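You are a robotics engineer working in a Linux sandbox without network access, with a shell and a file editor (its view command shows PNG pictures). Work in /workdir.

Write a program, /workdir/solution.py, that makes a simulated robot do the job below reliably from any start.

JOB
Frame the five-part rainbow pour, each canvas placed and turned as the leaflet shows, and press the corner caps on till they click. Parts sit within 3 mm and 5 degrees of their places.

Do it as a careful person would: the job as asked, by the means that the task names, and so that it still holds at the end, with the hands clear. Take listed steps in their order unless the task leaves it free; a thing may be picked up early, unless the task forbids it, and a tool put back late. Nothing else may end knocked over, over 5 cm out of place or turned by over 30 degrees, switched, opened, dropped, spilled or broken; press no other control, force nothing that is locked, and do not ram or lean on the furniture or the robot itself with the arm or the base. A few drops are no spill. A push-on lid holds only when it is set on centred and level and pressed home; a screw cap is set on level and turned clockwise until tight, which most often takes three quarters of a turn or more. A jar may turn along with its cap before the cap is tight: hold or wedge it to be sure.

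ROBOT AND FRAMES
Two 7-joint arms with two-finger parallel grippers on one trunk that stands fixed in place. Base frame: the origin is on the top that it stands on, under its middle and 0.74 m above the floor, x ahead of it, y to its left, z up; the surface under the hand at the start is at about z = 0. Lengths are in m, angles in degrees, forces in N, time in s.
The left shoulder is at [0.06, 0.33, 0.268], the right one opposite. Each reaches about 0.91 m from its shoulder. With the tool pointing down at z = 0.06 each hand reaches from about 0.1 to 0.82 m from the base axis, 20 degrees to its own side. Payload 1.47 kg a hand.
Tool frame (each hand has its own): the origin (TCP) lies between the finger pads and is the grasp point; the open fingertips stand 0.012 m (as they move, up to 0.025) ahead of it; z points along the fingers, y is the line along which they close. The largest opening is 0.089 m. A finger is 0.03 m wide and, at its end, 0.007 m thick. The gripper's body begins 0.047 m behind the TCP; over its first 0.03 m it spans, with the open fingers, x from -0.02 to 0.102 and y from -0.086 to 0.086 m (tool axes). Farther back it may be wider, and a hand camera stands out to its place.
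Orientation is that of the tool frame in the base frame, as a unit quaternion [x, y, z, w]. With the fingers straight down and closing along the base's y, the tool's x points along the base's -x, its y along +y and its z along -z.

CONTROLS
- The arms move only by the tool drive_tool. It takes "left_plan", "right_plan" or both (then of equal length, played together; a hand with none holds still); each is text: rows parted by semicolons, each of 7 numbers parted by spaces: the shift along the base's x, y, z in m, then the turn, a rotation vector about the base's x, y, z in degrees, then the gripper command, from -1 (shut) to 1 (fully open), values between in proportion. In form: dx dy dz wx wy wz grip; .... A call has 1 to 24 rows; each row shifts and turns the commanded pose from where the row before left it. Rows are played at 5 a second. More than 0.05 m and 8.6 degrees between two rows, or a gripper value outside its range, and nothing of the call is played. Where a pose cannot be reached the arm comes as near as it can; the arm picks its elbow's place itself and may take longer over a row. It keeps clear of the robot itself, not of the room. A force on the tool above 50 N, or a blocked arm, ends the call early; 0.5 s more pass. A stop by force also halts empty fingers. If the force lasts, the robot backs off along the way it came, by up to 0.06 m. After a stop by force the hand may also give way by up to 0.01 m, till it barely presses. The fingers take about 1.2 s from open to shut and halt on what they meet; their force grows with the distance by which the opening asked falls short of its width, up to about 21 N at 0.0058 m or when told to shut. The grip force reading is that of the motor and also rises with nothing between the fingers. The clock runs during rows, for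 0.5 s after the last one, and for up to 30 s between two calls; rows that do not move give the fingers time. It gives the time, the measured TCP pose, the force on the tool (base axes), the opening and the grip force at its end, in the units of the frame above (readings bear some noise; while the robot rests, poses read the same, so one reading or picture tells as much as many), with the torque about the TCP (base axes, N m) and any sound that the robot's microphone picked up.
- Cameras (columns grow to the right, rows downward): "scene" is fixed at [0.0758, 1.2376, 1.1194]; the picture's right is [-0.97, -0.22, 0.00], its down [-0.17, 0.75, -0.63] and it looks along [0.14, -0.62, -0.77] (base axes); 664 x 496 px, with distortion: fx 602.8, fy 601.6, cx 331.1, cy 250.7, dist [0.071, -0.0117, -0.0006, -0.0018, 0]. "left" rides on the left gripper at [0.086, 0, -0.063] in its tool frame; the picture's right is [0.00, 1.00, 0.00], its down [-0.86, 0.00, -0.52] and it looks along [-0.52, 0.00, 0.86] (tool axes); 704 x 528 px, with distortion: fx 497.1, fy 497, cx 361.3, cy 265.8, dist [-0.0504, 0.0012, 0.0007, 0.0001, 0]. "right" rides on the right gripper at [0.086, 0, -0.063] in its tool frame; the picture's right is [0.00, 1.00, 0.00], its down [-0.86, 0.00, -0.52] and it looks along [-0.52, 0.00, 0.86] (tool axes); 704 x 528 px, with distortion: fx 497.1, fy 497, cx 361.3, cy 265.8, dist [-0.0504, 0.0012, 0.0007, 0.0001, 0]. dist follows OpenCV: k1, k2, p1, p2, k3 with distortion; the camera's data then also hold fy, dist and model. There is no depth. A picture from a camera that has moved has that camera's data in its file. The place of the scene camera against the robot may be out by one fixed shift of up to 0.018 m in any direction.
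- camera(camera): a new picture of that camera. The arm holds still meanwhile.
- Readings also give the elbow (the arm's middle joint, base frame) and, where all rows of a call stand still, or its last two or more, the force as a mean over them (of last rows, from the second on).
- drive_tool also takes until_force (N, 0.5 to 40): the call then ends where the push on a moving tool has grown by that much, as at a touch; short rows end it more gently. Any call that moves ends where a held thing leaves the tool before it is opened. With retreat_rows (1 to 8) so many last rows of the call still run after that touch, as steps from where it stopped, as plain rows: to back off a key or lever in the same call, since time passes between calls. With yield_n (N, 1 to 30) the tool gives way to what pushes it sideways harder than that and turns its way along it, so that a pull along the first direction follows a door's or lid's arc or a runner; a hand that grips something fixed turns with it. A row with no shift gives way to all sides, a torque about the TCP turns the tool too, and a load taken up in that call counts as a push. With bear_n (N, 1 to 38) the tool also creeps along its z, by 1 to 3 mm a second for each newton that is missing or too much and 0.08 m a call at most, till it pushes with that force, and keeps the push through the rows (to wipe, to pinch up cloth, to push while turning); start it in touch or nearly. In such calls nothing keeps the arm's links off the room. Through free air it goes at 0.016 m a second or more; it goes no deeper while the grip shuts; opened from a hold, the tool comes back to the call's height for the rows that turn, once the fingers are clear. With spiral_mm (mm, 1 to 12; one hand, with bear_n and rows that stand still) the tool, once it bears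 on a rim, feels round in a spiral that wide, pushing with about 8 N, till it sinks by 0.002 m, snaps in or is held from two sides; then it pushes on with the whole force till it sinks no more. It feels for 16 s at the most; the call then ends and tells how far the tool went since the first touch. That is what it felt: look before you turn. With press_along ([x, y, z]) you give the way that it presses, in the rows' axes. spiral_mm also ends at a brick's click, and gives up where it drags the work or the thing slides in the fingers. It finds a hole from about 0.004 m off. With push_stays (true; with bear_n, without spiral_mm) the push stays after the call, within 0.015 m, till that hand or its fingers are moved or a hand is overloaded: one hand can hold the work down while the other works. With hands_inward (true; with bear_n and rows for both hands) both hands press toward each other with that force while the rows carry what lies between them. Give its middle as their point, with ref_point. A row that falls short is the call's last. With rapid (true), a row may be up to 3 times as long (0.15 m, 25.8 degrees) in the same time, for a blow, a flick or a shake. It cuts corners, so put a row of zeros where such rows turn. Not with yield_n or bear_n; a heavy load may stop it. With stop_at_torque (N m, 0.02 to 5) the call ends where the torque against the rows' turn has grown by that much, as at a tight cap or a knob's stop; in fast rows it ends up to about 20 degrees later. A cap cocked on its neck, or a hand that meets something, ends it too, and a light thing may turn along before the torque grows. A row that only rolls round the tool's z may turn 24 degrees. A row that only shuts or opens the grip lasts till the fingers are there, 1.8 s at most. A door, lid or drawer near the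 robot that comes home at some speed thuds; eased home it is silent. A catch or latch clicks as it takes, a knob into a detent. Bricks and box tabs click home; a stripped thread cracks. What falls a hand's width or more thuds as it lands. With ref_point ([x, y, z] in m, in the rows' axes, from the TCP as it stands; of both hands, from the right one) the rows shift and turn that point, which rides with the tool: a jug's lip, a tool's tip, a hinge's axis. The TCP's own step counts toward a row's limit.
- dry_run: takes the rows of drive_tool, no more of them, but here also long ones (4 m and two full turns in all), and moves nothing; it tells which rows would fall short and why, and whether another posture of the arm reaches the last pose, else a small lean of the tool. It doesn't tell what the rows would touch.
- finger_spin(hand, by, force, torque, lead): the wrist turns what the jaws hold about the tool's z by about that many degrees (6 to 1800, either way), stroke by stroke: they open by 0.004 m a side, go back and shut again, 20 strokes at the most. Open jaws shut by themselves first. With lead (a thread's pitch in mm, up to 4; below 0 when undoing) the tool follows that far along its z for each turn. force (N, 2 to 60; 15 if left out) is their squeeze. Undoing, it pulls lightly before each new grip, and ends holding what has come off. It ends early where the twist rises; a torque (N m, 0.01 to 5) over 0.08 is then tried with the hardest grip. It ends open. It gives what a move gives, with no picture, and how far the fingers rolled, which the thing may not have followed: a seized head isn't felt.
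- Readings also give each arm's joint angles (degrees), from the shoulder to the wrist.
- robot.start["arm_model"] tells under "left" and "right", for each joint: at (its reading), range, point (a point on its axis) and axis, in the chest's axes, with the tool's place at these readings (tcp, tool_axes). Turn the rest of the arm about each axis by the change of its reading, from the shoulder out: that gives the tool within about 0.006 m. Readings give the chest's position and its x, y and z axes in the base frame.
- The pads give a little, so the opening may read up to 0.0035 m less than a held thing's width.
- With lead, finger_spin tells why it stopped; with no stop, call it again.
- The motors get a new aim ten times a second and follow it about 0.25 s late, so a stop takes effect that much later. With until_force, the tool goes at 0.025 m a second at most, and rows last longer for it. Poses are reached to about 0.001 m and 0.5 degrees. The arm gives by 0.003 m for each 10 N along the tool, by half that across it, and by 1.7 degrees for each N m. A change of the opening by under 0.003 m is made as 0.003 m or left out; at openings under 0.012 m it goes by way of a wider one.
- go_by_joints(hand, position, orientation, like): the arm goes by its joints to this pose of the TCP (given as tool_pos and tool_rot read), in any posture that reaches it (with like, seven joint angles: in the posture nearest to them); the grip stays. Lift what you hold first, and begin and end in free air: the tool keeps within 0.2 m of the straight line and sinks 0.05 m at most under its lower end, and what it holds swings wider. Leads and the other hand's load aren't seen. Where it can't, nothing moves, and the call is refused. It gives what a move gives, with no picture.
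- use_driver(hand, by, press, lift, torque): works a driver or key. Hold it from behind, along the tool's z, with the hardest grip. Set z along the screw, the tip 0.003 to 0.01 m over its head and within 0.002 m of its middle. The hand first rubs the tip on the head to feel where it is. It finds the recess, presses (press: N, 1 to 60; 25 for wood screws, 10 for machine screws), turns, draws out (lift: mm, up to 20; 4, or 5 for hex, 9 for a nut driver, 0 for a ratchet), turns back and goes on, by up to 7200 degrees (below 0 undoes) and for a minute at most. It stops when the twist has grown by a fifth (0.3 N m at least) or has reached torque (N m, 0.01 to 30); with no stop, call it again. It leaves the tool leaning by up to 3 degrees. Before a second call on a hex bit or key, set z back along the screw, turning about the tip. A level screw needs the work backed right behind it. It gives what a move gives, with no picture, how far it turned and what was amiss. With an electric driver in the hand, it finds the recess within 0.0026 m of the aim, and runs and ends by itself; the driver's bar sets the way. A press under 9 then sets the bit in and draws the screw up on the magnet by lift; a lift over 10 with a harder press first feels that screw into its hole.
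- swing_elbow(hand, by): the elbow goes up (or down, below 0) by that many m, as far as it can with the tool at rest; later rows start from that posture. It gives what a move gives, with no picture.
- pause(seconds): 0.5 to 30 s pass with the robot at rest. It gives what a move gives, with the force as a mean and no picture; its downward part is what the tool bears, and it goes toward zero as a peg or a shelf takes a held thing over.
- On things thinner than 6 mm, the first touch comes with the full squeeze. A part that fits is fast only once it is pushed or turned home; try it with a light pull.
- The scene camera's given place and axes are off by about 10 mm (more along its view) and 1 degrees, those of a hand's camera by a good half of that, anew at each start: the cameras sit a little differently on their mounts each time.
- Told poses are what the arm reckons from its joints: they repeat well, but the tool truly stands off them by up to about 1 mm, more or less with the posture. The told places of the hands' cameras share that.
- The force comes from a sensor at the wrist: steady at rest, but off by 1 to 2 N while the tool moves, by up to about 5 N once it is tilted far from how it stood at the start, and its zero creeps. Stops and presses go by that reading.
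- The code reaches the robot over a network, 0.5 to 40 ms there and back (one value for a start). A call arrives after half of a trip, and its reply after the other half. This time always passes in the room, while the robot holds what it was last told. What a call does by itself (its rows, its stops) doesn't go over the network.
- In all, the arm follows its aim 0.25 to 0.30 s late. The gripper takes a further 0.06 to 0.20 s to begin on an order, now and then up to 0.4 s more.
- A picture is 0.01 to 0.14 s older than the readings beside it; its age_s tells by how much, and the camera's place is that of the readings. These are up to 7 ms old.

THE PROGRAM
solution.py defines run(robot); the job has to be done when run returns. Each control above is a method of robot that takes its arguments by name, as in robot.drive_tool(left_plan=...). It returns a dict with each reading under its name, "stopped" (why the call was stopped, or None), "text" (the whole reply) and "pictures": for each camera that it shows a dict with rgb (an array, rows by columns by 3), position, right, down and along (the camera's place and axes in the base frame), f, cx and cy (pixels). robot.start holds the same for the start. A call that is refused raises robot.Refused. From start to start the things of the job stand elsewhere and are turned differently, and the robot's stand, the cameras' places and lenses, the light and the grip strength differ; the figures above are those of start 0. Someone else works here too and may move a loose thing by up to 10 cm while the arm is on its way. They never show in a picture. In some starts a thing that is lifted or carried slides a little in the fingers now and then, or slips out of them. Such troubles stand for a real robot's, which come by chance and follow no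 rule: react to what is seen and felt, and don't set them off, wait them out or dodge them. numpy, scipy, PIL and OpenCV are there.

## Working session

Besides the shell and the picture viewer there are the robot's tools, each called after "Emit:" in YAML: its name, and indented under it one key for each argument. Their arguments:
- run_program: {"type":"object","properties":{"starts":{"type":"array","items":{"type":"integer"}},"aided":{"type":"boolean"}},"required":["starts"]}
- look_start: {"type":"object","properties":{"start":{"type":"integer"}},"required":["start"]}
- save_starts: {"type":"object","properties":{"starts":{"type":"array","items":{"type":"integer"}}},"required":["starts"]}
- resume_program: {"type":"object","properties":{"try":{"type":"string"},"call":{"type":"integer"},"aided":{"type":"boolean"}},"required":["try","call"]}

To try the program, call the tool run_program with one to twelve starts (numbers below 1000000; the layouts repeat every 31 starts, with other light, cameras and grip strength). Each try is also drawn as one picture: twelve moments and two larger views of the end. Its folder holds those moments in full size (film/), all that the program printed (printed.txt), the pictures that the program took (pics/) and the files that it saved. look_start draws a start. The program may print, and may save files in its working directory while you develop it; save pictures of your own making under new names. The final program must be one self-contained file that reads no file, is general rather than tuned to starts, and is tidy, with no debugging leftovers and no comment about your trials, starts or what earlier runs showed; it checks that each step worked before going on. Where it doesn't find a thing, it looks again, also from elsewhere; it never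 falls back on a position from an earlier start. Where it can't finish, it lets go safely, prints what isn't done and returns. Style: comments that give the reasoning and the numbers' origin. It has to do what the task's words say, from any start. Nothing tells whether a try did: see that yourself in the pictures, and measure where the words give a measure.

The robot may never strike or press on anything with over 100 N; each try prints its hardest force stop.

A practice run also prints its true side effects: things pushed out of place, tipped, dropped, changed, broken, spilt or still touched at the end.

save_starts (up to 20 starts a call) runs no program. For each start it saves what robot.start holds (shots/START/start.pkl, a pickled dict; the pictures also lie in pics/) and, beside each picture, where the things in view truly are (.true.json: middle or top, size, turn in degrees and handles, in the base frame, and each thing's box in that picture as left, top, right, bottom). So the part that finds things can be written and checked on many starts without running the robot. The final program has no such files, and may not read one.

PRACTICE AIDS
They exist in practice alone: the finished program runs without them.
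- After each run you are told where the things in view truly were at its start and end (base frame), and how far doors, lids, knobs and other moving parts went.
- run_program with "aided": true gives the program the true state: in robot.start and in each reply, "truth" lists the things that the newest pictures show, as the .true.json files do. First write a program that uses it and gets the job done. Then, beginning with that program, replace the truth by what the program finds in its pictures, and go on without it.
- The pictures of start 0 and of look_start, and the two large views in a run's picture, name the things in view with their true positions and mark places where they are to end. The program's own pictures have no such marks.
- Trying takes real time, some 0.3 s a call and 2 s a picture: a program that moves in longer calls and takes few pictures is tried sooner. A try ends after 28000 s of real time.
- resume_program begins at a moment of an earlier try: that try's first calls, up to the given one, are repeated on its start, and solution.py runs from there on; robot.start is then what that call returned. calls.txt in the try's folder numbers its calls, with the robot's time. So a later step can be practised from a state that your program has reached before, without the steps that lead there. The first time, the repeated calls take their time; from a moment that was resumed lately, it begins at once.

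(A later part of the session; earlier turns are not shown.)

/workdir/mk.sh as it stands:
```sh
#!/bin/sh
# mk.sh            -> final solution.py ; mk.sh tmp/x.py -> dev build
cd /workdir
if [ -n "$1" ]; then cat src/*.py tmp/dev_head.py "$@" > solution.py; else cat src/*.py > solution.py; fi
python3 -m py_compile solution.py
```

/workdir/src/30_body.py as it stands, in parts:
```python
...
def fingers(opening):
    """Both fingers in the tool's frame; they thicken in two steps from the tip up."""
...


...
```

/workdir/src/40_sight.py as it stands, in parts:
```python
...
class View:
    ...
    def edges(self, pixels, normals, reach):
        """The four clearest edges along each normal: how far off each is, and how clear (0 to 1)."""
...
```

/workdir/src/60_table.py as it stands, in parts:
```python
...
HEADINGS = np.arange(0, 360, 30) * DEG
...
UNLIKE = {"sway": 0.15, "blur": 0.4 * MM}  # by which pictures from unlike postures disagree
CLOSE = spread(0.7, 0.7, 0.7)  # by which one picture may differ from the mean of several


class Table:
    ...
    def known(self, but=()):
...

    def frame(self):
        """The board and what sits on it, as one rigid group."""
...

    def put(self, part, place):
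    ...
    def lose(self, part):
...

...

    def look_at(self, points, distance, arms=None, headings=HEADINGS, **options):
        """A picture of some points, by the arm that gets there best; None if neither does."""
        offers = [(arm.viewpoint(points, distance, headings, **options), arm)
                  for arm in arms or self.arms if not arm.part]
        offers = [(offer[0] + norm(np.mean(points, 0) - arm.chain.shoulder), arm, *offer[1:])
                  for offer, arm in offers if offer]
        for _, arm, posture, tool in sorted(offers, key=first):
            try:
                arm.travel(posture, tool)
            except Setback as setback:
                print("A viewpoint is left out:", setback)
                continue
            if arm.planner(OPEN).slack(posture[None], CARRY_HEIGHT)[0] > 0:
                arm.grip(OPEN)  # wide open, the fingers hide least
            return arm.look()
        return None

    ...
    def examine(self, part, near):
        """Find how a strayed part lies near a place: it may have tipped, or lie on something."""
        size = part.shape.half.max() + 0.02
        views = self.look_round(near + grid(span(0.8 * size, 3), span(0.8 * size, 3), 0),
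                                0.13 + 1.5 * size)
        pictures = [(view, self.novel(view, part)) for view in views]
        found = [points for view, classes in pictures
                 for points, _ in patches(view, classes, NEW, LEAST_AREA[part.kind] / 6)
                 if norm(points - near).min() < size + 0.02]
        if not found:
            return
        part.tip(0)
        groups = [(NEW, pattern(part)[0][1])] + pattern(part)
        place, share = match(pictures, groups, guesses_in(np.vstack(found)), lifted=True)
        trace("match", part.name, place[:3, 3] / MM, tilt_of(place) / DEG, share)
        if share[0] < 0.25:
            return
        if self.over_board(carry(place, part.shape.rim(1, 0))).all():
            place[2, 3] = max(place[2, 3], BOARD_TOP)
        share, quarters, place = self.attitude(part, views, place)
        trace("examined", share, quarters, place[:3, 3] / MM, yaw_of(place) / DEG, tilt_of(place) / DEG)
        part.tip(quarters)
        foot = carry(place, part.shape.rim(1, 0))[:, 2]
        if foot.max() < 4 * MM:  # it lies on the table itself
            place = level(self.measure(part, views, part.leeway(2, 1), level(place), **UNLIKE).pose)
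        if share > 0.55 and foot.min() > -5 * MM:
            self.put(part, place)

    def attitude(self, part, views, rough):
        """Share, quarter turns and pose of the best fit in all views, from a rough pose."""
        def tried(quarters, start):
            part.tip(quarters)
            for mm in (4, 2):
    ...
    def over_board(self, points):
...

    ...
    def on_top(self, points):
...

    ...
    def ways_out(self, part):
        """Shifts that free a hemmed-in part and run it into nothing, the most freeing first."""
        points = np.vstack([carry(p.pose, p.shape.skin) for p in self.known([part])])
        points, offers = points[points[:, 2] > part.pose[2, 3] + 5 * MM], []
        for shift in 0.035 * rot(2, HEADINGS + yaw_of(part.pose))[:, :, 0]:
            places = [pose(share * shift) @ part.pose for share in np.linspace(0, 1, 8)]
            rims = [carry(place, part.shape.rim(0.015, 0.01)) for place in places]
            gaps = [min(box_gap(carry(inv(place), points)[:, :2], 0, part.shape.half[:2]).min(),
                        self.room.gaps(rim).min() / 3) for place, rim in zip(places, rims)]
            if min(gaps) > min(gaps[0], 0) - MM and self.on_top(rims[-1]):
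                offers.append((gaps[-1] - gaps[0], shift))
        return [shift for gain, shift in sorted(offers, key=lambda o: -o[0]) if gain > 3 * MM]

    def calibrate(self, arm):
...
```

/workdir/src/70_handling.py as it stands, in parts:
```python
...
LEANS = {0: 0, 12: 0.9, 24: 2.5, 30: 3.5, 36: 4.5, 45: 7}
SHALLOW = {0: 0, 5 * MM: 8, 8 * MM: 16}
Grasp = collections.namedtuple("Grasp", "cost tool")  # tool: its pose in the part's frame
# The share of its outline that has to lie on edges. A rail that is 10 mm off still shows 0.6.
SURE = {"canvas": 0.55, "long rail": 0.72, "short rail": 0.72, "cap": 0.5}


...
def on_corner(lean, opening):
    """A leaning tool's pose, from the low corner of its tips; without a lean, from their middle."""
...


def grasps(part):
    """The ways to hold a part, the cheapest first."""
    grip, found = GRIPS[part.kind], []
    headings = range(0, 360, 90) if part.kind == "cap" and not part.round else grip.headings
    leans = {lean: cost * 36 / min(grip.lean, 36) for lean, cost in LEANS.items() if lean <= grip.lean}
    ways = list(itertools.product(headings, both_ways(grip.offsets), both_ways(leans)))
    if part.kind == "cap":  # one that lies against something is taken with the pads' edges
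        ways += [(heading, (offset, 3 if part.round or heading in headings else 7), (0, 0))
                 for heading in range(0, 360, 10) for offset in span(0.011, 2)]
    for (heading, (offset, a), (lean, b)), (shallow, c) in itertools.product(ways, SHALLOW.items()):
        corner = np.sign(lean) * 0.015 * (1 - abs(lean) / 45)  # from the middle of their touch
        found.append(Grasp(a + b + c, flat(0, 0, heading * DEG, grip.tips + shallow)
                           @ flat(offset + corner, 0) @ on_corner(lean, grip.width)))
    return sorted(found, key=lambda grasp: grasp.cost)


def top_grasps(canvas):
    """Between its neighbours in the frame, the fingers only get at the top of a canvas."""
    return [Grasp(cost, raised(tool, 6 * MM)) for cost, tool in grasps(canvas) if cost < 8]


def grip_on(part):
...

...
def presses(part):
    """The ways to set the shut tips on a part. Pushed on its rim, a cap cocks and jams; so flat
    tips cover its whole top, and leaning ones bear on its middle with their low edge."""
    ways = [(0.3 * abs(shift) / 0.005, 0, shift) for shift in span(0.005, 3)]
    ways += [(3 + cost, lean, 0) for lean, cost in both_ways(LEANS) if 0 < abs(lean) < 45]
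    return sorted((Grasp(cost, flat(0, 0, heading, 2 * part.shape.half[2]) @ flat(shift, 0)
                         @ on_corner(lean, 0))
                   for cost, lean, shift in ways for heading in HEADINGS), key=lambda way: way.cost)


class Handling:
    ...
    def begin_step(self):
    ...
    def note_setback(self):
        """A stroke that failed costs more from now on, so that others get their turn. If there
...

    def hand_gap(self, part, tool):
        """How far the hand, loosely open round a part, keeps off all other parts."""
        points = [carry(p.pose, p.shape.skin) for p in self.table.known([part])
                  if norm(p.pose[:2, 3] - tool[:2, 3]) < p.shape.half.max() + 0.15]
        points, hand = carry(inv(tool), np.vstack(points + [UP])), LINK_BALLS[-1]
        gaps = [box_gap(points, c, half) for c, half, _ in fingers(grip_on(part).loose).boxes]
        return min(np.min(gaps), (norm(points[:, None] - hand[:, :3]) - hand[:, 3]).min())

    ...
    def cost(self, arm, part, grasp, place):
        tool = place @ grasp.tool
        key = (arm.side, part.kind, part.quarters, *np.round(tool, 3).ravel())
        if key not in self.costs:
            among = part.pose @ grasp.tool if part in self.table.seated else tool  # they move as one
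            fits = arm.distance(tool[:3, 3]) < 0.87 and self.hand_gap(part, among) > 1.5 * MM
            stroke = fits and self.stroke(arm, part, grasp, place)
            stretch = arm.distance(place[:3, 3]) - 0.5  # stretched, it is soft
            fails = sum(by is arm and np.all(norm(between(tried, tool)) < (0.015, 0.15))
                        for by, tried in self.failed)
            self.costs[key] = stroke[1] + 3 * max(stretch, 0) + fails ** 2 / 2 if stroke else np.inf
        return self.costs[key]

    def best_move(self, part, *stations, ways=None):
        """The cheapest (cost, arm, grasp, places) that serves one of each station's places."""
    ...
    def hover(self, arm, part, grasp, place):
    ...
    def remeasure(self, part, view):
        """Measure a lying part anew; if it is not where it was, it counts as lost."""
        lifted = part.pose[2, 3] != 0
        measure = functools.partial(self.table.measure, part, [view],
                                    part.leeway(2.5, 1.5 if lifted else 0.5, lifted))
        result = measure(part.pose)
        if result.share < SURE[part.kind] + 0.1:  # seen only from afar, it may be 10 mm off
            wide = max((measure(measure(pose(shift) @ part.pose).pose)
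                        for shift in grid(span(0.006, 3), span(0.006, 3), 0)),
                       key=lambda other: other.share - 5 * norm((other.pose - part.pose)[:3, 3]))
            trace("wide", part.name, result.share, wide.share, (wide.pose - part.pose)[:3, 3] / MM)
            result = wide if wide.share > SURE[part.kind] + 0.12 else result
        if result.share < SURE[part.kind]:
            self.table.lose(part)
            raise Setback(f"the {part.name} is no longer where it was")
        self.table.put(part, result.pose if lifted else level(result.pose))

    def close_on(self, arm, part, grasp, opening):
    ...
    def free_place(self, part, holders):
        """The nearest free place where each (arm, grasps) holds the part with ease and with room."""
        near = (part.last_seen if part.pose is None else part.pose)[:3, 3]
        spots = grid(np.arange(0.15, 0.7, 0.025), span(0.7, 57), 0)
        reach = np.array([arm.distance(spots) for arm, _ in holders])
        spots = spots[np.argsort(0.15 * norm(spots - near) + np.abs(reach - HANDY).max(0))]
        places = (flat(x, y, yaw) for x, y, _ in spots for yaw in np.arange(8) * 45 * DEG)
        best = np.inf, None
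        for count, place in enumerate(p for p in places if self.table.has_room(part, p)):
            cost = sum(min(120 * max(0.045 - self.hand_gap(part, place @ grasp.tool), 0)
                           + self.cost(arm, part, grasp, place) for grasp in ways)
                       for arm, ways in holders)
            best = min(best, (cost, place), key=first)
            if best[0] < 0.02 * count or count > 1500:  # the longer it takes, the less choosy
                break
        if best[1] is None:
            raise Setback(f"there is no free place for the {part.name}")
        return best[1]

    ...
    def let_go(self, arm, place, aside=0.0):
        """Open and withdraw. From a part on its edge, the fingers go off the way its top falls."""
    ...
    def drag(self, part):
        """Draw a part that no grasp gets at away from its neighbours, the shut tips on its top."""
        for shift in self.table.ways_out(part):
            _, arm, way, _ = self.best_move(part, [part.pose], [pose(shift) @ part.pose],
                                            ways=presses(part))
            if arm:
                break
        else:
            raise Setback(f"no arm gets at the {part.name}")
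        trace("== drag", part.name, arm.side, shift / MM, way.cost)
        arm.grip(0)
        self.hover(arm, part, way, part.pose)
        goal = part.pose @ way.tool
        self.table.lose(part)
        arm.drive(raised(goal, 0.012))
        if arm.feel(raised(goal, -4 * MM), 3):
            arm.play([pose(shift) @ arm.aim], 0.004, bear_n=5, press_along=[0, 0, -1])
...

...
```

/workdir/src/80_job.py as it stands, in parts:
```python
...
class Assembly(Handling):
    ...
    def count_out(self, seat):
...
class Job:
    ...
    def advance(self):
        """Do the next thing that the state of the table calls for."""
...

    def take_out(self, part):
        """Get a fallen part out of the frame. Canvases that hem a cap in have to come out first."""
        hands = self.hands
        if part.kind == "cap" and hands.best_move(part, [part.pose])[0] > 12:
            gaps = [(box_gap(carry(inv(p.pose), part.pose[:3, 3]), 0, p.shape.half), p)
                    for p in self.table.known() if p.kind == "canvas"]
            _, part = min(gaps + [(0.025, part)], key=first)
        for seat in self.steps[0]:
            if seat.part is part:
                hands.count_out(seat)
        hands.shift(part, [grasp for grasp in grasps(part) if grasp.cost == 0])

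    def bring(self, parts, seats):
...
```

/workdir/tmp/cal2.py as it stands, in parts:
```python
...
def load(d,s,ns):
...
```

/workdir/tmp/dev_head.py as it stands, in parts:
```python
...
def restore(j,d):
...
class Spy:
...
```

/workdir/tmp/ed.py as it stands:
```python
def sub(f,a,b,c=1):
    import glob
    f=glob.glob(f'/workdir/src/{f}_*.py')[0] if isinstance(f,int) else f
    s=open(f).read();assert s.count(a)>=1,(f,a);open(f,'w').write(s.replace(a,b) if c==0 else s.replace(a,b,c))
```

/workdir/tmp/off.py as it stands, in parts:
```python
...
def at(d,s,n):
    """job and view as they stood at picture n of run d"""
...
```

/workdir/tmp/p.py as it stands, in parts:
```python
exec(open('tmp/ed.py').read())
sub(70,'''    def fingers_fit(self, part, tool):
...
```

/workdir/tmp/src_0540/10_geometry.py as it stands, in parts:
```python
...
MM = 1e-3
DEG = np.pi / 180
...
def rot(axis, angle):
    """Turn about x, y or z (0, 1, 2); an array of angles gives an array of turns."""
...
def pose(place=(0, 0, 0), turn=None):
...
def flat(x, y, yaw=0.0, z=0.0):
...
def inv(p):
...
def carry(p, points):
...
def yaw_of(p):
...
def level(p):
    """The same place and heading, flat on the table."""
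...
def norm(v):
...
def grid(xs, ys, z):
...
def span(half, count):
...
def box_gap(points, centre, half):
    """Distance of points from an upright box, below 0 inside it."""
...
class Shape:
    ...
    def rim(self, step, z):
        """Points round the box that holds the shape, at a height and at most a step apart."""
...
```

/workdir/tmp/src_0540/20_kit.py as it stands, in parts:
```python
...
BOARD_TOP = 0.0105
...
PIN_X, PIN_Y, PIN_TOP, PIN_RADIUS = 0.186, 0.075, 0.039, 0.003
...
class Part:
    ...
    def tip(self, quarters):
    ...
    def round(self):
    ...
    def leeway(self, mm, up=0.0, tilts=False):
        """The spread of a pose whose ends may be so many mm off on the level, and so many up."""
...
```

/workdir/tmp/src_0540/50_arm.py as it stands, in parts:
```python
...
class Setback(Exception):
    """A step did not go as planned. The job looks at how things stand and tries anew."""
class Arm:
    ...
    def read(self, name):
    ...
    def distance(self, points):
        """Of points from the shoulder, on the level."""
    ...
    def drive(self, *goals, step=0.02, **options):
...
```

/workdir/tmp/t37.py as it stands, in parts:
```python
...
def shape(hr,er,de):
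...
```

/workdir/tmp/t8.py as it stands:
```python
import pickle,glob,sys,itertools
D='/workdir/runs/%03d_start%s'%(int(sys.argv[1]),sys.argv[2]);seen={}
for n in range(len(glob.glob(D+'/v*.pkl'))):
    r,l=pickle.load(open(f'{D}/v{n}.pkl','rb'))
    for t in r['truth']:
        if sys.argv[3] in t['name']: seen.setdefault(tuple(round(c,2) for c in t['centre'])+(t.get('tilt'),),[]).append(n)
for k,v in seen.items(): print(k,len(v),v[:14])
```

View /workdir/tmp/a.png

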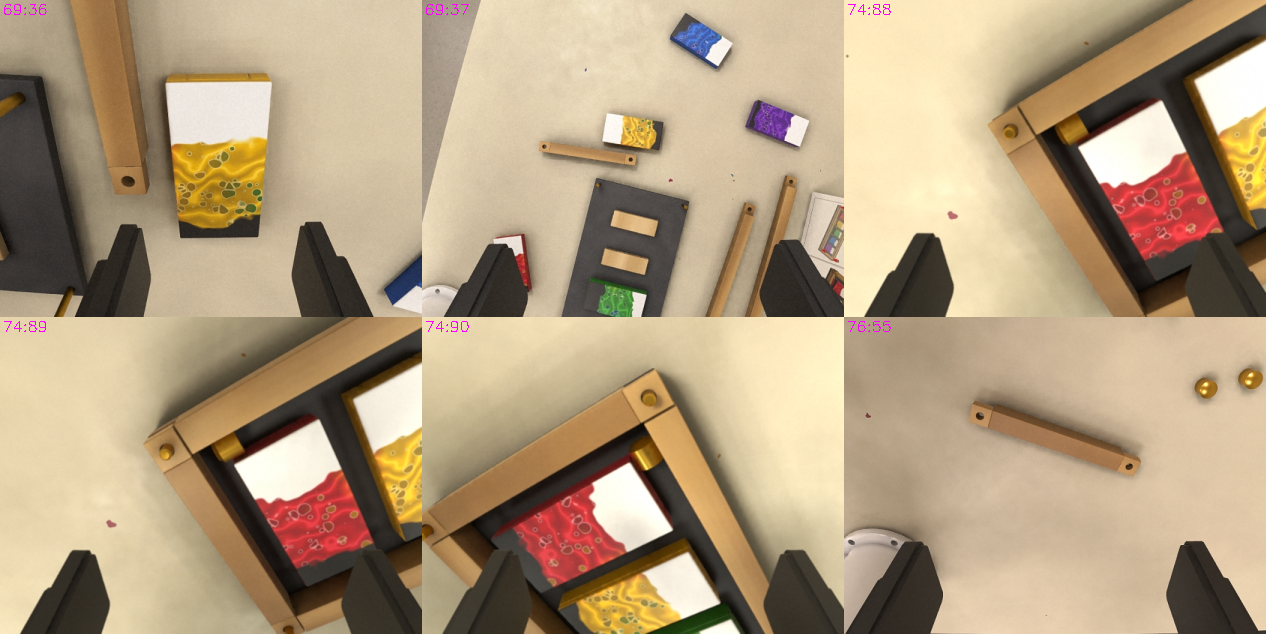

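```bash
cd /workdir; grep "advance" runs/054_start74/log.txt | uniq | tail -3; cat src/20_kit.py | sed -n 1,80p; cat > tmp/t9.py <<'E'
import sys;__name__='x';exec(open('/workdir/tmp/t4.py').read())
np.set_printoptions(precision=1)
j,a,v=at(54,74,92);H=j.hands;T=j.table
restore(j,list(pickle.load(open('/workdir/runs/054_start74/states.pkl','rb')).values())[-1])
p=[p for p in T.parts if p.kind=='cap' and p.quarters][0];print((inv(T.board.pose)@p.pose)[:3,3]/MM,yaw_of(inv(T.board.pose)@p.pose)/DEG,PIN_X,PIN_Y)
print([s/MM for s in T.ways_out(p)])
print(sorted([(round(H.hand_gap(p,p.pose@g.tool)/MM,1),g.cost) for g in presses(p)])[-5:])
print(sorted([(round(H.hand_gap(p,p.pose@g.tool)/MM,1),g.cost) for g in grasps(p)])[-5:])
print([t for t in j.truth if 'cap' in t['name'] and t['tilt']>10])
E
python3 tmp/t9.py
```

```text
   v86 advance call 400 t 592.20
   v90 advance call 409 t 603.20
   v92 advance call 429 t 645.60


# ---------------------------------------------------------------- the kit
# Sizes are measured on the parts themselves, by camera and by touch. The board's frame has x to
# the right and y up, as the leaflet draws it from above.

COLOURS = ("red", "yellow", "green", "blue", "purple")  # the leaflet's order from left to right
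BOARD_TOP = 0.0105
BLOCK_TOP = 0.0188
PITCH = 0.068  # from block to block
PIN_X, PIN_Y, PIN_TOP, PIN_RADIUS = 0.186, 0.075, 0.039, 0.003
RAIL_WIDTH, RAIL_HEIGHT, LAP, HOLE_RADIUS = 0.018, 0.020, 0.0185, 0.0037
CORNERS = list(itertools.product((-1, 1), repeat=2))
PIN_PROFILE = [(PIN_RADIUS, BOARD_TOP), (PIN_RADIUS, PIN_TOP - MM), (PIN_RADIUS - MM, PIN_TOP)]
LEAFLET = np.array([0.21, 0.0965, 0.265])  # half width, half depth and height of its stand
LEAFLET_LEAN = 30 * DEG
LEAFLET_CORNERS = np.array([(s * LEAFLET[0], y, z) for s in (-1, 1) for y, z in (
    (-LEAFLET[1], 0), (LEAFLET[1], 0), (LEAFLET[2] * np.tan(LEAFLET_LEAN) - LEAFLET[1], LEAFLET[2]))])


def canvas_shape(width=0.05):
    """The white end of the pour lies at +y, the black one at -y. In a grip it is narrower."""
    return Shape([((0, 0, 0.008), (width / 2 - 0.2 * MM, 0.0498, 0.008), 0.6 * MM)], creases=True)


def rail_shape(hole_x, lap_middle):
    """A bar whose two ends are half as thick, each with a hole for a pin."""
    end, side, half = hole_x + RAIL_WIDTH / 2, RAIL_WIDTH / 2, RAIL_HEIGHT / 2
    laps = [((s * (end - LAP / 2), 0, lap_middle), (LAP / 2, side, half / 2), 0.3 * MM)
            for s in (-1, 1)]
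    return Shape([((0, 0, half), (end - LAP, side, half), 0.3 * MM)] + laps,
                 holes=[((s * hole_x, 0, lap_middle), half / 2, HOLE_RADIUS) for s in (-1, 1)])


SHAPES = {
    "board": Shape([((0, 0, BOARD_TOP / 2), (0.195, 0.084, BOARD_TOP / 2), 0)]
                   + [((k * PITCH, 0, (BLOCK_TOP + BOARD_TOP) / 2),
                       (0.014, 0.039, (BLOCK_TOP - BOARD_TOP) / 2), 1.5 * MM) for k in range(-2, 3)],
                   [turned(PIN_PROFILE, i * PIN_X, j * PIN_Y) for i, j in CORNERS]),
    "canvas": canvas_shape(),
    "long rail": rail_shape(PIN_X, 0.25 * RAIL_HEIGHT),
    "short rail": rail_shape(PIN_Y, 0.75 * RAIL_HEIGHT),
    "cap": Shape(rounds=[turned([(0.008, 0)] + [(0.008 * f, 0.0154 - 0.0034 * f * f)
                                                for f in (1, 0.8, 0.6, 0.3)])]),
    "tape": Shape(rounds=[turned([(0.056, 0), (0.056, 0.025)])]),  # not of the kit: left alone
}
# How a part may come to lie: quarter turns about its x, and headings that its colours don't tell.
# A cap also rests aslant, on the shoulder of its dome.
ROLLS = [(quarters, 0) for quarters in range(4)]
ATTITUDES = {"canvas": [(0, 0)], "long rail": ROLLS, "short rail": ROLLS,
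             "cap": [(0, 0), (2, 0), *itertools.product((1, 1.5), range(0, 360, 30))]}
BORE = Shape(rounds=[turned([(0.0032, 0.0153), (0.0032, 0.0154)])])  # of a cap on its head
PIN_END = Shape(rounds=[turned([(r, max(z - BOARD_TOP - RAIL_HEIGHT, 0)) for r, z in PIN_PROFILE])])


class Part:
    """One thing on the table. Its pose is None while it is not known where it is.

    After a fall it may lie on another face. Its shape and pose are then those of how it lies.
    """

    def __init__(self, kind, colour=None):
        self.kind, self.colour = kind, colour
        self.name = f"{colour} {kind}" if colour else kind
        self.pose = self.last_seen = None
        self.quarters, self.shape = 0, SHAPES[kind]

    def tip(self, quarters):
        self.quarters, self.shape = quarters, SHAPES[self.kind].tipped(quarters)

    @property
    def strayed(self):
        return self.pose is None and self.last_seen is not None and self.kind != "board"

    @property
    def round(self):
        return self.kind in ("cap", "tape") and self.quarters % 2 == 0

    def leeway(self, mm, up=0.0, tilts=False):
        """The spread of a pose whose ends may be so many mm off on the level, and so many up."""
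[-159.7   57.1    6.9] -61.00618514084011 0.186 0.075
[]
[(np.float64(-1.8), 7.5), (np.float64(-1.8), 7.5), (np.float64(-1.8), 7.5), (np.float64(-0.9), 3.9), (np.float64(-0.9), 3.9)]
[(np.float64(-1.4), 11), (np.float64(-1.4), 15), (np.float64(-1.4), 15), (np.float64(-1.4), 15), (np.float64(-1.4), 15)]
[{'name': 'corner cap', 'centre': [0.364, 0.123, 0.019], 'size': [0.016, 0.016, 0.015], 'yaw': 179.0, 'tilt': 88, 'foot_top_z': [0.008, 0.03]}]
```

```bash
cd /workdir; grep -n "def skin" -B1 -A12 src/10_geometry.py; cat > tmp/e.py <<'E'
exec(open('tmp/ed.py').read())
sub(60,'''        for shift in 0.035 * rot(2, HEADINGS + yaw_of(part.pose))[:, :, 0]:
            places = [pose(share * shift) @ part.pose for share in np.linspace(0, 1, 8)]
            rims = [carry(place, part.shape.rim(0.015, 0.01)) for place in places]
            gaps = [min(box_gap(carry(inv(place), points)[:, :2], 0, part.shape.half[:2]).min(),
                        self.room.gaps(rim).min() / 3) for place, rim in zip(places, rims)]
            if min(gaps) > min(gaps[0], 0) - MM and self.on_top(rims[-1]):
                offers.append((gaps[-1] - gaps[0], shift))
        return [shift for gain, shift in sorted(offers, key=lambda o: -o[0]) if gain > 3 * MM]
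''','''        for length, way in itertools.product((0.035, 0.018), rot(2, HEADINGS + yaw_of(part.pose))[..., 0]):
            places = [pose(far * way) @ part.pose for far in np.linspace(0, length, 8)]
            rims = [carry(place, part.shape.rim(0.015, 0.01)) for place in places]
            gaps = np.array([np.append(box_gap(carry(inv(place), points)[:, :2], 0, part.shape.half[:2]),
                                       self.room.gaps(rim) / 3) for place, rim in zip(places, rims)])
            crowding = np.exp(-gaps / 0.008).sum(1)
            if gaps.min() > min(gaps[0].min(), 0) - 2 * MM and self.on_top(rims[-1]):
                offers.append((crowding[-1] / crowding[0], length * way))
        return [shift for left, shift in sorted(offers, key=first) if left < 0.9]
''')
sub(70,'''        for shift in self.table.ways_out(part):
            _, arm, way, _ = self.best_move(part, [part.pose], [pose(shift) @ part.pose],
                                            ways=presses(part))
            if arm:
                break
        else:
            raise''','''        ways = [Grasp(cost + 2000 * norm(aside), pose(aside) @ tool) for cost, tool in presses(part)
                for aside in grid(span(0.004, 3), span(0.004, 3), 0)]
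        for shift in self.table.ways_out(part):
            _, arm, way, _ = self.best_move(part, [part.pose], [pose(shift) @ part.pose],
                                            ways=sorted(ways, key=first))
            if arm:
                break
        else:
            self.table.lose(part)  # a new look may show it otherwise
            raise''')
sub(70,'''        goal = part.pose @ way.tool
        self.table.lose(part)
''','''        goal = part.pose @ way.tool
        self.table.lose(part)
        self.failed.append(self.latest)  # should the part stay here, another way is tried
''')
sub(80,'''        hands = self.hands
        if part.kind == "cap" and hands.best_move(part, [part.pose])[0] > 12:
            gaps = [(box_gap(carry(inv(p.pose), part.pose[:3, 3]), 0, p.shape.half), p)
                    for p in self.table.known() if p.kind == "canvas"]
            _, part = min(gaps + [(0.025, part)], key=first)
        for seat in self.steps[0]:
            if seat.part is part:
                hands.count_out(seat)
        hands.shift(part, [grasp for grasp in grasps(part) if grasp.cost == 0])
''','''        hands, part = self.hands, fallen
        if part.kind == "cap" and hands.best_move(part, [part.pose])[0] > 12:
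            gaps = [(box_gap(carry(inv(p.pose), part.pose[:3, 3]), 0, p.shape.half), p)
                    for p in self.table.known() if p.kind == "canvas"]
            _, part = min(gaps + [(0.025, part)], key=first)
        for seat in self.steps[0]:
            if seat.part is part:
                hands.count_out(seat)
        hands.shift(part, [grasp for grasp in grasps(part) if grasp.cost == 0])
        if part is not fallen:  # it shows better now, and may have rolled
            self.table.lose(fallen)
''')
sub(80,'def take_out(self, part):','def take_out(self, fallen):')
# refit
sub(70,'''        lifted = part.pose[2, 3] != 0
        measure = functools.partial(self.table.measure, part, [view],
                                    part.leeway(2.5, 1.5 if lifted else 0.5, lifted))
        result = measure(part.pose)
        if result.share < SURE[part.kind] + 0.1:  # seen only from afar, it may be 10 mm off
            wide = max((measure(measure(pose(shift) @ part.pose).pose)
                        for shift in grid(span(0.006, 3), span(0.006, 3), 0)),
                       key=lambda other: other.share - 5 * norm((other.pose - part.pose)[:3, 3]))
            trace("wide", part.name, result.share, wide.share, (wide.pose - part.pose)[:3, 3] / MM)
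            result = wide if wide.share > SURE[part.kind] + 0.12 else result
        if result.share < SURE[part.kind]:
            self.table.lose(part)
            raise Setback(f"the {part.name} is no longer where it was")
        self.table.put(part, result.pose if lifted else level(result.pose))
''','''        if not self.table.refit(part, view):
            self.table.lose(part)
            raise Setback(f"the {part.name} is no longer where it was")
''')
S='''# The share of its outline that has to lie on edges. A rail that is 10 mm off still shows 0.6.
SURE = {"canvas": 0.55, "long rail": 0.72, "short rail": 0.72, "cap": 0.5}
'''
sub(70,S,'')
sub(60,'''from the mean of several
''','''from the mean of several
'''+S)
sub(60,'''    def look_at(self''','''    def refit(self, part, view):
        """Measure a lying part anew, and tell whether it is still about where it was."""
        lifted = part.pose[2, 3] != 0
        measure = functools.partial(self.measure, part, [view],
                                    part.leeway(2.5, 1.5 if lifted else 0.5, lifted))
        result = measure(part.pose)
        if result.share < SURE[part.kind] + 0.1:  # seen only from afar, it may be 10 mm off
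            wide = max((measure(measure(pose(shift) @ part.pose).pose)
                        for shift in grid(span(0.006, 3), span(0.006, 3), 0)),
                       key=lambda other: other.share - 5 * norm((other.pose - part.pose)[:3, 3]))
            trace("wide", part.name, result.share, wide.share, (wide.pose - part.pose)[:3, 3] / MM)
            result = wide if wide.share > SURE[part.kind] + 0.12 else result
        if result.share < SURE[part.kind]:
            return False
        self.put(part, result.pose if lifted else level(result.pose))
        return True

    def look_at(self''')
sub(60,'''            self.put(part, place)

    def attitude''','''            self.put(part, place)
            for other in self.known([part, self.board, self.tape, *self.seated]):  # it may have hit them
                if box_gap(carry(inv(place) @ other.pose, other.shape.skin), 0, part.shape.half).min() < 0.04:
                    self.refit(other, views[0])

    def attitude''')
E
python3 tmp/e.py; cat > tmp/t11.py <<'E'
import sys;__name__='x';exec(open('/workdir/tmp/t4.py').read())
np.set_printoptions(precision=0)
d,s,n=map(int,sys.argv[1:4])
def trace(*a): pass
for x,y in ((-.169,.058),(-.160,.058),(.169,-.058),(.169,0),(0,-.058),(.034,.01),(.034,.058)):
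  for q,yaw in ((0,10),(1,0),(1,90)):
    j,a,v=at(d,s,n);H=j.hands;T=j.table;t=time.time()
    p=[p for p in T.parts if p.kind=='cap' and p not in T.seated][0];p.tip(q);P=T.board.pose@flat(x,y,yaw*DEG,BOARD_TOP);log=[]
    class Done(Exception): pass
    def pick(arm,part,g):
        log.append('%s%.0f'%(part.name[:3],g.cost))
        if part is p: raise Done
        part.pose=None
    H.pick=pick;H.lay_down=lambda *a:None;H.free_place=lambda *a:np.eye(4)
    def trace(*a):
        global P
        if a[0]=='== drag': log.append('drag%s c%.0f'%((T.board.pose[:3,:3].T@a[3])[:2],a[4]));P=pose(a[3]*MM)@P;raise Setback('')
    for k in range(6):
        p.pose=P;H.begin_step()
        try: j.take_out(p)
        except Done: break
        except Setback as e:
            if str(e): log.append('STUCK');break
    print(x,y,q,yaw,*log,'%.0fs'%(time.time()-t),flush=True)
E
python3 tmp/t11.py 54 74 65
```

```text
145-    @functools.cached_property
146:    def skin(self):
147-        """Points about 4 mm apart on the boxes' upper faces, and some on the turned pieces."""
148-        faces = [centre + grid(*(span(h, 2 + int(h / 0.002)) for h in half[:2]), half[2])
149-                 for centre, half, _ in self.boxes]
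150-        return np.vstack(faces + [corners[::9] for corners in self.turned])
151-
152-    def rim(self, step, z):
153-        """Points round the box that holds the shape, at a height and at most a step apart."""
154-        xs, ys = (span(h, 2 + int(2 * h / step)) for h in self.half[:2])
155-        return np.array([(x, y, z) for x in xs for y in ys
156-                         if x in xs[[0, -1]] or y in ys[[0, -1]]])
157-
158-    def hides(self, eye, points, grow=-0.3 * MM):
-0.169 0.058 0 10 red0 STUCK 23s
-0.169 0.058 1 0 red0 STUCK 18s
-0.169 0.058 1 90 red0 STUCK 18s
-0.16 0.058 0 10 red0 drag[17. -6.] c12 cap19 22s
-0.16 0.058 1 0 red0 drag[ -0. -18.] c12 cap9 11s
-0.16 0.058 1 90 red0 drag[ -0. -18.] c12 cap9 11s
0.169 -0.058 0 10 pur0 STUCK 24s
0.169 -0.058 1 0 pur0 STUCK 18s
0.169 -0.058 1 90 pur0 STUCK 18s
0.169 0 0 10 pur1 cap19 11s
0.169 0 1 0 pur3 cap19 6s
0.169 0 1 90 pur0 cap19 6s
0 -0.058 0 10 gre0 cap19 12s
0 -0.058 1 0 gre0 cap19 7s
0 -0.058 1 90 gre0 cap19 7s
0.034 0.01 0 10 blu0 gre0 cap0 12s
0.034 0.01 1 0 blu0 gre0 cap0 6s
0.034 0.01 1 90 blu0 gre0 cap0 6s
0.034 0.058 0 10 blu0 gre0 cap19 20s
0.034 0.058 1 0 blu0 gre0 cap19 11s
0.034 0.058 1 90 blu0 gre0 cap19 11s
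```

```bash
cd /workdir; cat > tmp/t9.py <<'E'
import sys;__name__='x';exec(open('/workdir/tmp/t4.py').read())
np.set_printoptions(precision=1)
for q,yaw in ((0,10),(1,0)):
  j,a,v=at(54,74,65);H=j.hands;T=j.table
  p=[p for p in T.parts if p.kind=='cap' and p not in T.seated][0];p.tip(q);p.pose=T.board.pose@flat(-.169,.058,yaw*DEG,BOARD_TOP);H.count_out(j.steps[0][0]);T.parts[0].pose=None
  R=T.board.pose[:3,:3].T
  print([R@s/MM for s in T.ways_out(p)])
  o=[]
  for lean in (24,36,45):
   for h in HEADINGS:
    for off in grid(span(.004,3),span(.004,3),0):
      tool=p.pose@pose(off)@flat(0,0,h,2*p.shape.half[2])@on_corner(lean,0);o.append((round(H.hand_gap(p,tool)/MM,1),lean,R@tool[:3,2],off/MM))
  for x in sorted(o,key=first)[-6:]: print(*x)
E
python3 tmp/t9.py
```

```text
[array([16.9, -6.2,  0. ]), array([ 11.6, -13.8,   0. ]), array([  6.1, -34.5,   0. ]), array([  3.1, -17.7,   0. ]), array([ 32.9, -12. ,   0. ])]
-1.9 36 [ 0.1 -0.6 -0.8] [-4.  4.  0.]
-1.9 36 [-0.1  0.6 -0.8] [-4.  0.  0.]
-1.8 36 [ 0.6  0.1 -0.8] [4. 4. 0.]
-1.8 45 [-0.7 -0.1 -0.7] [4. 4. 0.]
-1.8 45 [ 0.7  0.1 -0.7] [4. 4. 0.]
-1.4 24 [ 0.3 -0.3 -0.9] [ 4. -4.  0.]
[array([15.6, -9. ,  0. ]), array([  9. , -15.6,   0. ]), array([35., -0.,  0.]), array([ -0., -35.,   0.]), array([18., -0.,  0.]), array([ -0., -18.,   0.])]
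-1.6 36 [ 0.3  0.5 -0.8] [-4. -4.  0.]
-1.6 36 [-0.5  0.3 -0.8] [ 4. -4.  0.]
-1.6 45 [ 0.4  0.6 -0.7] [ 4. -4.  0.]
-1.6 45 [ 0.4  0.6 -0.7] [4. 0. 0.]
-1.5 45 [ 0.4  0.6 -0.7] [0. 4. 0.]
-1.5 45 [ 0.4  0.6 -0.7] [4. 4. 0.]
```

```bash
cd /workdir && cat > tmp/e.py <<'E'
exec(open('tmp/ed.py').read())
sub(70,'''Grasp = collections.namedtuple("Grasp", "cost tool")  # tool: its pose in the part's frame''',
'''# tool: its pose in the part's frame. shut: the tips bear on the part instead of holding it.
Grasp = collections.namedtuple("Grasp", "cost tool shut", defaults=[False])''')
sub(70,'8 * MM: 16}','7 * MM: 16}')
sub(70,'for cost, tool in grasps(canvas)','for cost, tool, _ in grasps(canvas)')
sub(70,'''                         @ on_corner(lean, 0))
                   for cost, lean, shift in ways for heading in HEADINGS), key=lambda way: way.cost)''','''                         @ on_corner(lean, 0), True)
                   for cost, lean, shift in ways for heading in HEADINGS), key=first)''')
sub(70,'key=lambda grasp: grasp.cost)','key=first)')
sub(70,'''    def hand_gap(self, part, tool):
        """How far the hand, loosely open round a part, keeps off all other parts."""
''','''    def hand_gap(self, part, grasp, place):
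        """How far the hand, as it comes down on a part at a place, keeps off all other parts."""
        tool, opening = place @ grasp.tool, 0 if grasp.shut else grip_on(part).loose
''')
sub(70,'fingers(grip_on(part).loose).boxes','fingers(opening).boxes')
sub(70,'''            among = part.pose @ grasp.tool if part in self.table.seated else tool  # they move as one
            fits = arm.distance(tool[:3, 3]) < 0.87 and self.hand_gap(part, among) > 1.5 * MM''','''            among = part.pose if part in self.table.seated else place  # the frame moves as one
            fits = arm.distance(tool[:3, 3]) < 0.87 and self.hand_gap(part, grasp, among) > 1.5 * MM''')
sub(70,'self.hand_gap(part, place @ grasp.tool)','self.hand_gap(part, grasp, place)')
sub(70,'''        ways = [Grasp(cost + 2000 * norm(aside), pose(aside) @ tool) for cost, tool in presses(part)
                for aside in grid(span(0.004, 3), span(0.004, 3), 0)]''','''        ways = [Grasp(cost + 2000 * norm(aside), pose(aside) @ tool, True)
                for cost, tool, _ in presses(part) for aside in grid(span(0.003, 3), span(0.003, 3), 0)]''')
E
python3 tmp/e.py; python3 tmp/t11.py 54 74 65 | head -12; cat tmp/e_rel2.py | head -30; grep -n "advance" runs/054_start74/log.txt | sed -n 13,17p
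```

```text
-0.169 0.058 0 10 red0 drag[17. -6.] c4 cap19 15s
-0.169 0.058 1 0 red0 drag[16. -9.] c4 cap9 8s
-0.169 0.058 1 90 red0 drag[  9. -16.] c4 cap9 8s
-0.16 0.058 0 10 red0 drag[17. -6.] c4 cap19 15s
-0.16 0.058 1 0 red0 drag[ -0. -18.] c4 cap9 7s
-0.16 0.058 1 90 red0 drag[ -0. -18.] c4 cap9 7s
0.169 -0.058 0 10 pur0 drag[-17.   6.] c4 cap19 17s
0.169 -0.058 1 0 pur0 drag[-16.   9.] c4 cap9 9s
0.169 -0.058 1 90 pur0 drag[-9. 16.] c4 cap9 9s
0.169 0 0 10 pur1 cap19 9s
0.169 0 1 0 pur3 cap19 5s
0.169 0 1 90 pur0 cap19 5s
HOW='B'
def run(robot):
    if 'left_tool_pos' not in robot.start: robot.start=robot.pause(seconds=.5)
    j=Job(Spy(robot));restore(j,pickle.load(open('/workdir/runs/046_start42/v26.pkl','rb'))[1]['state']);arm=j.arms[0]
    def show(): print(arm.width,arm.pose[:3,3]/MM,[(t['centre'],t['tilt']) for t in robot.camera(camera='left')['truth'] if 'purple' in t['name']])
    show();arm.feel(raised(arm.aim,-.015),6);show()
    if HOW=='B':
        arm.grip(.047);arm.play(still=3);show();arm.play([raised(arm.aim,-7*MM)],.002);show()
    arm.grip(.057);show();robot.pause(seconds=2);show()
164:   v65 advance call 303 t 434.60
181:   v69 advance call 324 t 469.60
189:   v70 advance call 335 t 484.20
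192:   v71 advance call 345 t 501.50
195:   v75 advance call 354 t 512.60Traceback (most recent call last):
  File "/workdir/tmp/t11.py", line 24, in <module>
    print(x,y,q,yaw,*log,'%.0fs'%(time.time()-t),flush=True)
    ~~~~~^^^^^^^^^^^^^^^^^^^^^^^^^^^^^^^^^^^^^^^^^^^^^^^^^^^
BrokenPipeError: [Errno 32] Broken pipe
Exception ignored on flushing sys.stdout:
BrokenPipeError: [Errno 32] Broken pipe
```

```bash
cd /workdir && cat > tmp/e_drop.py <<'E'
SPOTS=[(-.167,.057,0,.034),(.169,0,0,.034),(-.165,-.056,45,.045),(0.01,-.058,45,.045),(.166,.056,45,.06),(.034,.01,45,.05)]
def run(robot):
    import sys,traceback
    out=sys.stdout;sys.stdout=open('log.txt','w',buffering=1)
    if 'left_tool_pos' not in robot.start: robot.start=robot.pause(seconds=.5)
    j=Job(Spy(robot));T,H=j.table,j.hands
    def loose(): return [p for p in T.parts if p not in T.seated]
    for x,y,lean,z in SPOTS:
        try:
            H.begin_step();P=T.board.pose@flat(x,y,0,z)
            caps=[p for p in loose() if p.kind=='cap' and p.pose is not None];ms=[(H.best_move(p,[p.pose],[P@flat(0,0,h)@pose(turn=rot(0,lean*DEG)) for h in HEADINGS],ways=grasps(p)[:12]),p) for p in caps]
            (c,arm,g,pl),p=min(ms,key=lambda m:m[0][0]);H.pick(arm,p,g);H.hover(arm,p,g,pl[1]);arm.drive(pl[1]@inv(arm.hold));H.let_go(arm,P);T.lose(p)
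        except Exception: traceback.print_exc(file=sys.stdout)
        for k in range(16):
            if not any(a.part for a in j.arms) and all(p.pose is not None and p.kind=='cap' and not T.over_board(p.pose[None,:3,3])[0] for p in loose()): break
            try: j.advance()
            except Exception as e: print('Setback:',e);H.note_setback()
        print('SPOT',x,y,lean,'steps',k);print('SPOT',x,y,lean,'steps',k,file=out)
        if k==15: break
    sys.stdout=out
E
./mk.sh tmp/e_job.py tmp/e_drop.py
```

```text
(no output)
```

Emit:
resume_program:
  try: "054_start74"
  call: 303
  aided: true

```text
start 74: the program ran to its end; ended at 751 s after 171 calls; force stops 0; side effects: none; picture: runs/055_start74/film.png
truly, at the start (base frame, m): frame backboard middle [0.305, -0.038, 0.02], turned -90.0 degrees; red mini canvas middle [0.59, -0.307, 0.008], turned -164.0 degrees; yellow mini canvas middle [0.32, 0.259, 0.008], turned -19.0 degrees; green mini canvas middle [0.41, -0.318, 0.008], turned -28.0 degrees; blue mini canvas middle [0.473, 0.22, 0.008], turned 177.0 degrees; purple mini canvas middle [0.424, 0.407, 0.008], turned -49.0 degrees; long frame rail middle [0.549, 0.15, 0.01], turned 90.0 degrees; short frame rail middle [0.111, 0.198, 0.01], turned 50.0 degrees; long frame rail middle [0.486, -0.052, 0.01], turned 93.0 degrees; short frame rail middle [0.136, 0.002, 0.01], turned 88.0 degrees; corner cap middle [0.478, -0.458, 0.008], turned 92.0 degrees; corner cap middle [0.328, -0.355, 0.008], turned 84.0 degrees; corner cap middle [0.495, -0.322, 0.008], turned -64.0 degrees; frame leaflet middle [0.689, 0.001, 0.133], turned -94.0 degrees
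truly, at the end (base frame, m): frame backboard middle [0.306, -0.037, 0.02], turned -90.0 degrees; red mini canvas middle [0.306, 0.099, 0.019], turned -90.0 degrees; yellow mini canvas middle [0.306, 0.031, 0.019], turned -90.0 degrees; green mini canvas middle [0.306, -0.037, 0.019], turned -90.0 degrees; long frame rail middle [0.23, -0.037, 0.021], turned 90.0 degrees; long frame rail middle [0.381, -0.038, 0.021], turned -90.0 degrees; short frame rail middle [0.305, 0.148, 0.021], turned 180.0 degrees; corner cap middle [0.222, -0.286, 0.008], turned 54.0 degrees; corner cap middle [0.478, -0.458, 0.008], turned 92.0 degrees; corner cap middle [0.328, -0.355, 0.008], turned 84.0 degrees; corner cap middle [0.403, 0.145, 0.008], turned 22.0 degrees; frame leaflet middle [0.689, 0.001, 0.133], turned -94.0 degrees
SPOT -0.167 0.057 0 steps 15
```

```bash
cd /workdir && F='alone\|peck\|press\|above\| board \| seat \| hold \| pin \|advance'; grep -v "$F" runs/055_start74/log.txt | cut -c1-110 | head -40; python3 tmp/t8.py 55 74 cap | tail -6 | cut -c1-60
```

```text
resumed from /workdir/runs/054_start74/states.pkl
   v4 match cap [363.63 133.22  11.66] 0.00 [0.98 0.98 1.  ]
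   v4 examined 0.95 1 [364.42 133.41  10.72] 125.09 8.28
   v4 == relay red canvas left left [0.45 0.22] 0.00
   v6 slid 0.72 [ 0.46 -0.    3.19 -0.01 -4.63  0.02]
   v10 match cap [362.8  134.63   2.96] 0.00 [1. 1. 1.]
   v10 examined 0.84 1 [363.41 131.33  11.18] 125.36 1.76
   v10 == drag cap left [ -7.5  -16.36   0.  ] 3.90
   v14 match cap [362.72 123.7    0.61] 0.00 [0.94 0.94 1.  ]
   v14 examined 0.92 1 [365.06 121.69  11.  ] 95.45 5.34
   v14 == drag cap right [ -7.48 -16.37   0.  ] 3.90
   v18 match cap [361.77 114.97  -0.06] 0.00 [0.98 0.98 1.  ]
   v18 examined 0.96 1 [364.46 115.19  10.22] 88.91 5.88
   v18 == drag cap right [-15.41   9.29   0.  ] 0.30
   v22 match cap [360.47 130.68  -3.25] 0.00 [1. 1. 1.]
   v22 examined 0.95 1 [361.89 129.24   9.96] 92.70 3.72
   v22 == drag cap left [ -8.26 -16.     0.  ] 3.90
   v26 match cap [360.79 122.15   0.  ] 0.00 [0.98 0.98 1.  ]
   v26 examined 0.83 1 [361.16 121.33  10.28] 85.13 2.95
   v26 == drag cap left [ -2.97 -34.87   0.  ] 0.00
   v30 match cap [359.35 103.35   0.  ] 0.00 [0.96 0.96 1.  ]
   v30 examined 0.56 1 [359.88 104.28  11.07] 85.43 6.06
   v30 == relay cap left left [0.45 0.35] 12.50
Setback: left arm: stopped (left hand): the held thing left the tool; the commanded pose is now the measured o
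   v35 match cap [400.7  143.09   0.74] 0.00 [1. 1. 1.]
   v35 examined 0.90 2 [402.84 144.77  -1.14] 138.45 0.45
   v35 == red canvas left 0.02 0.00
   v38 down [0.33 0.56 8.77]
SPOT -0.167 0.057 0 steps 15
(0.36, 0.13, 0.02, 86) 10 [1, 2, 3, 4, 5, 6, 7, 8, 9, 10]
(0.36, 0.12, 0.02, 87) 8 [11, 12, 13, 14, 15, 16, 17, 18]
(0.36, 0.13, 0.02, 88) 4 [19, 20, 21, 22]
(0.36, 0.12, 0.02, 88) 4 [23, 24, 25, 26]
(0.36, 0.1, 0.02, 87) 5 [27, 28, 29, 30, 31]
(0.4, 0.14, 0.01, 180) 8 [32, 33, 34, 35, 36, 37, 38, 39]
```

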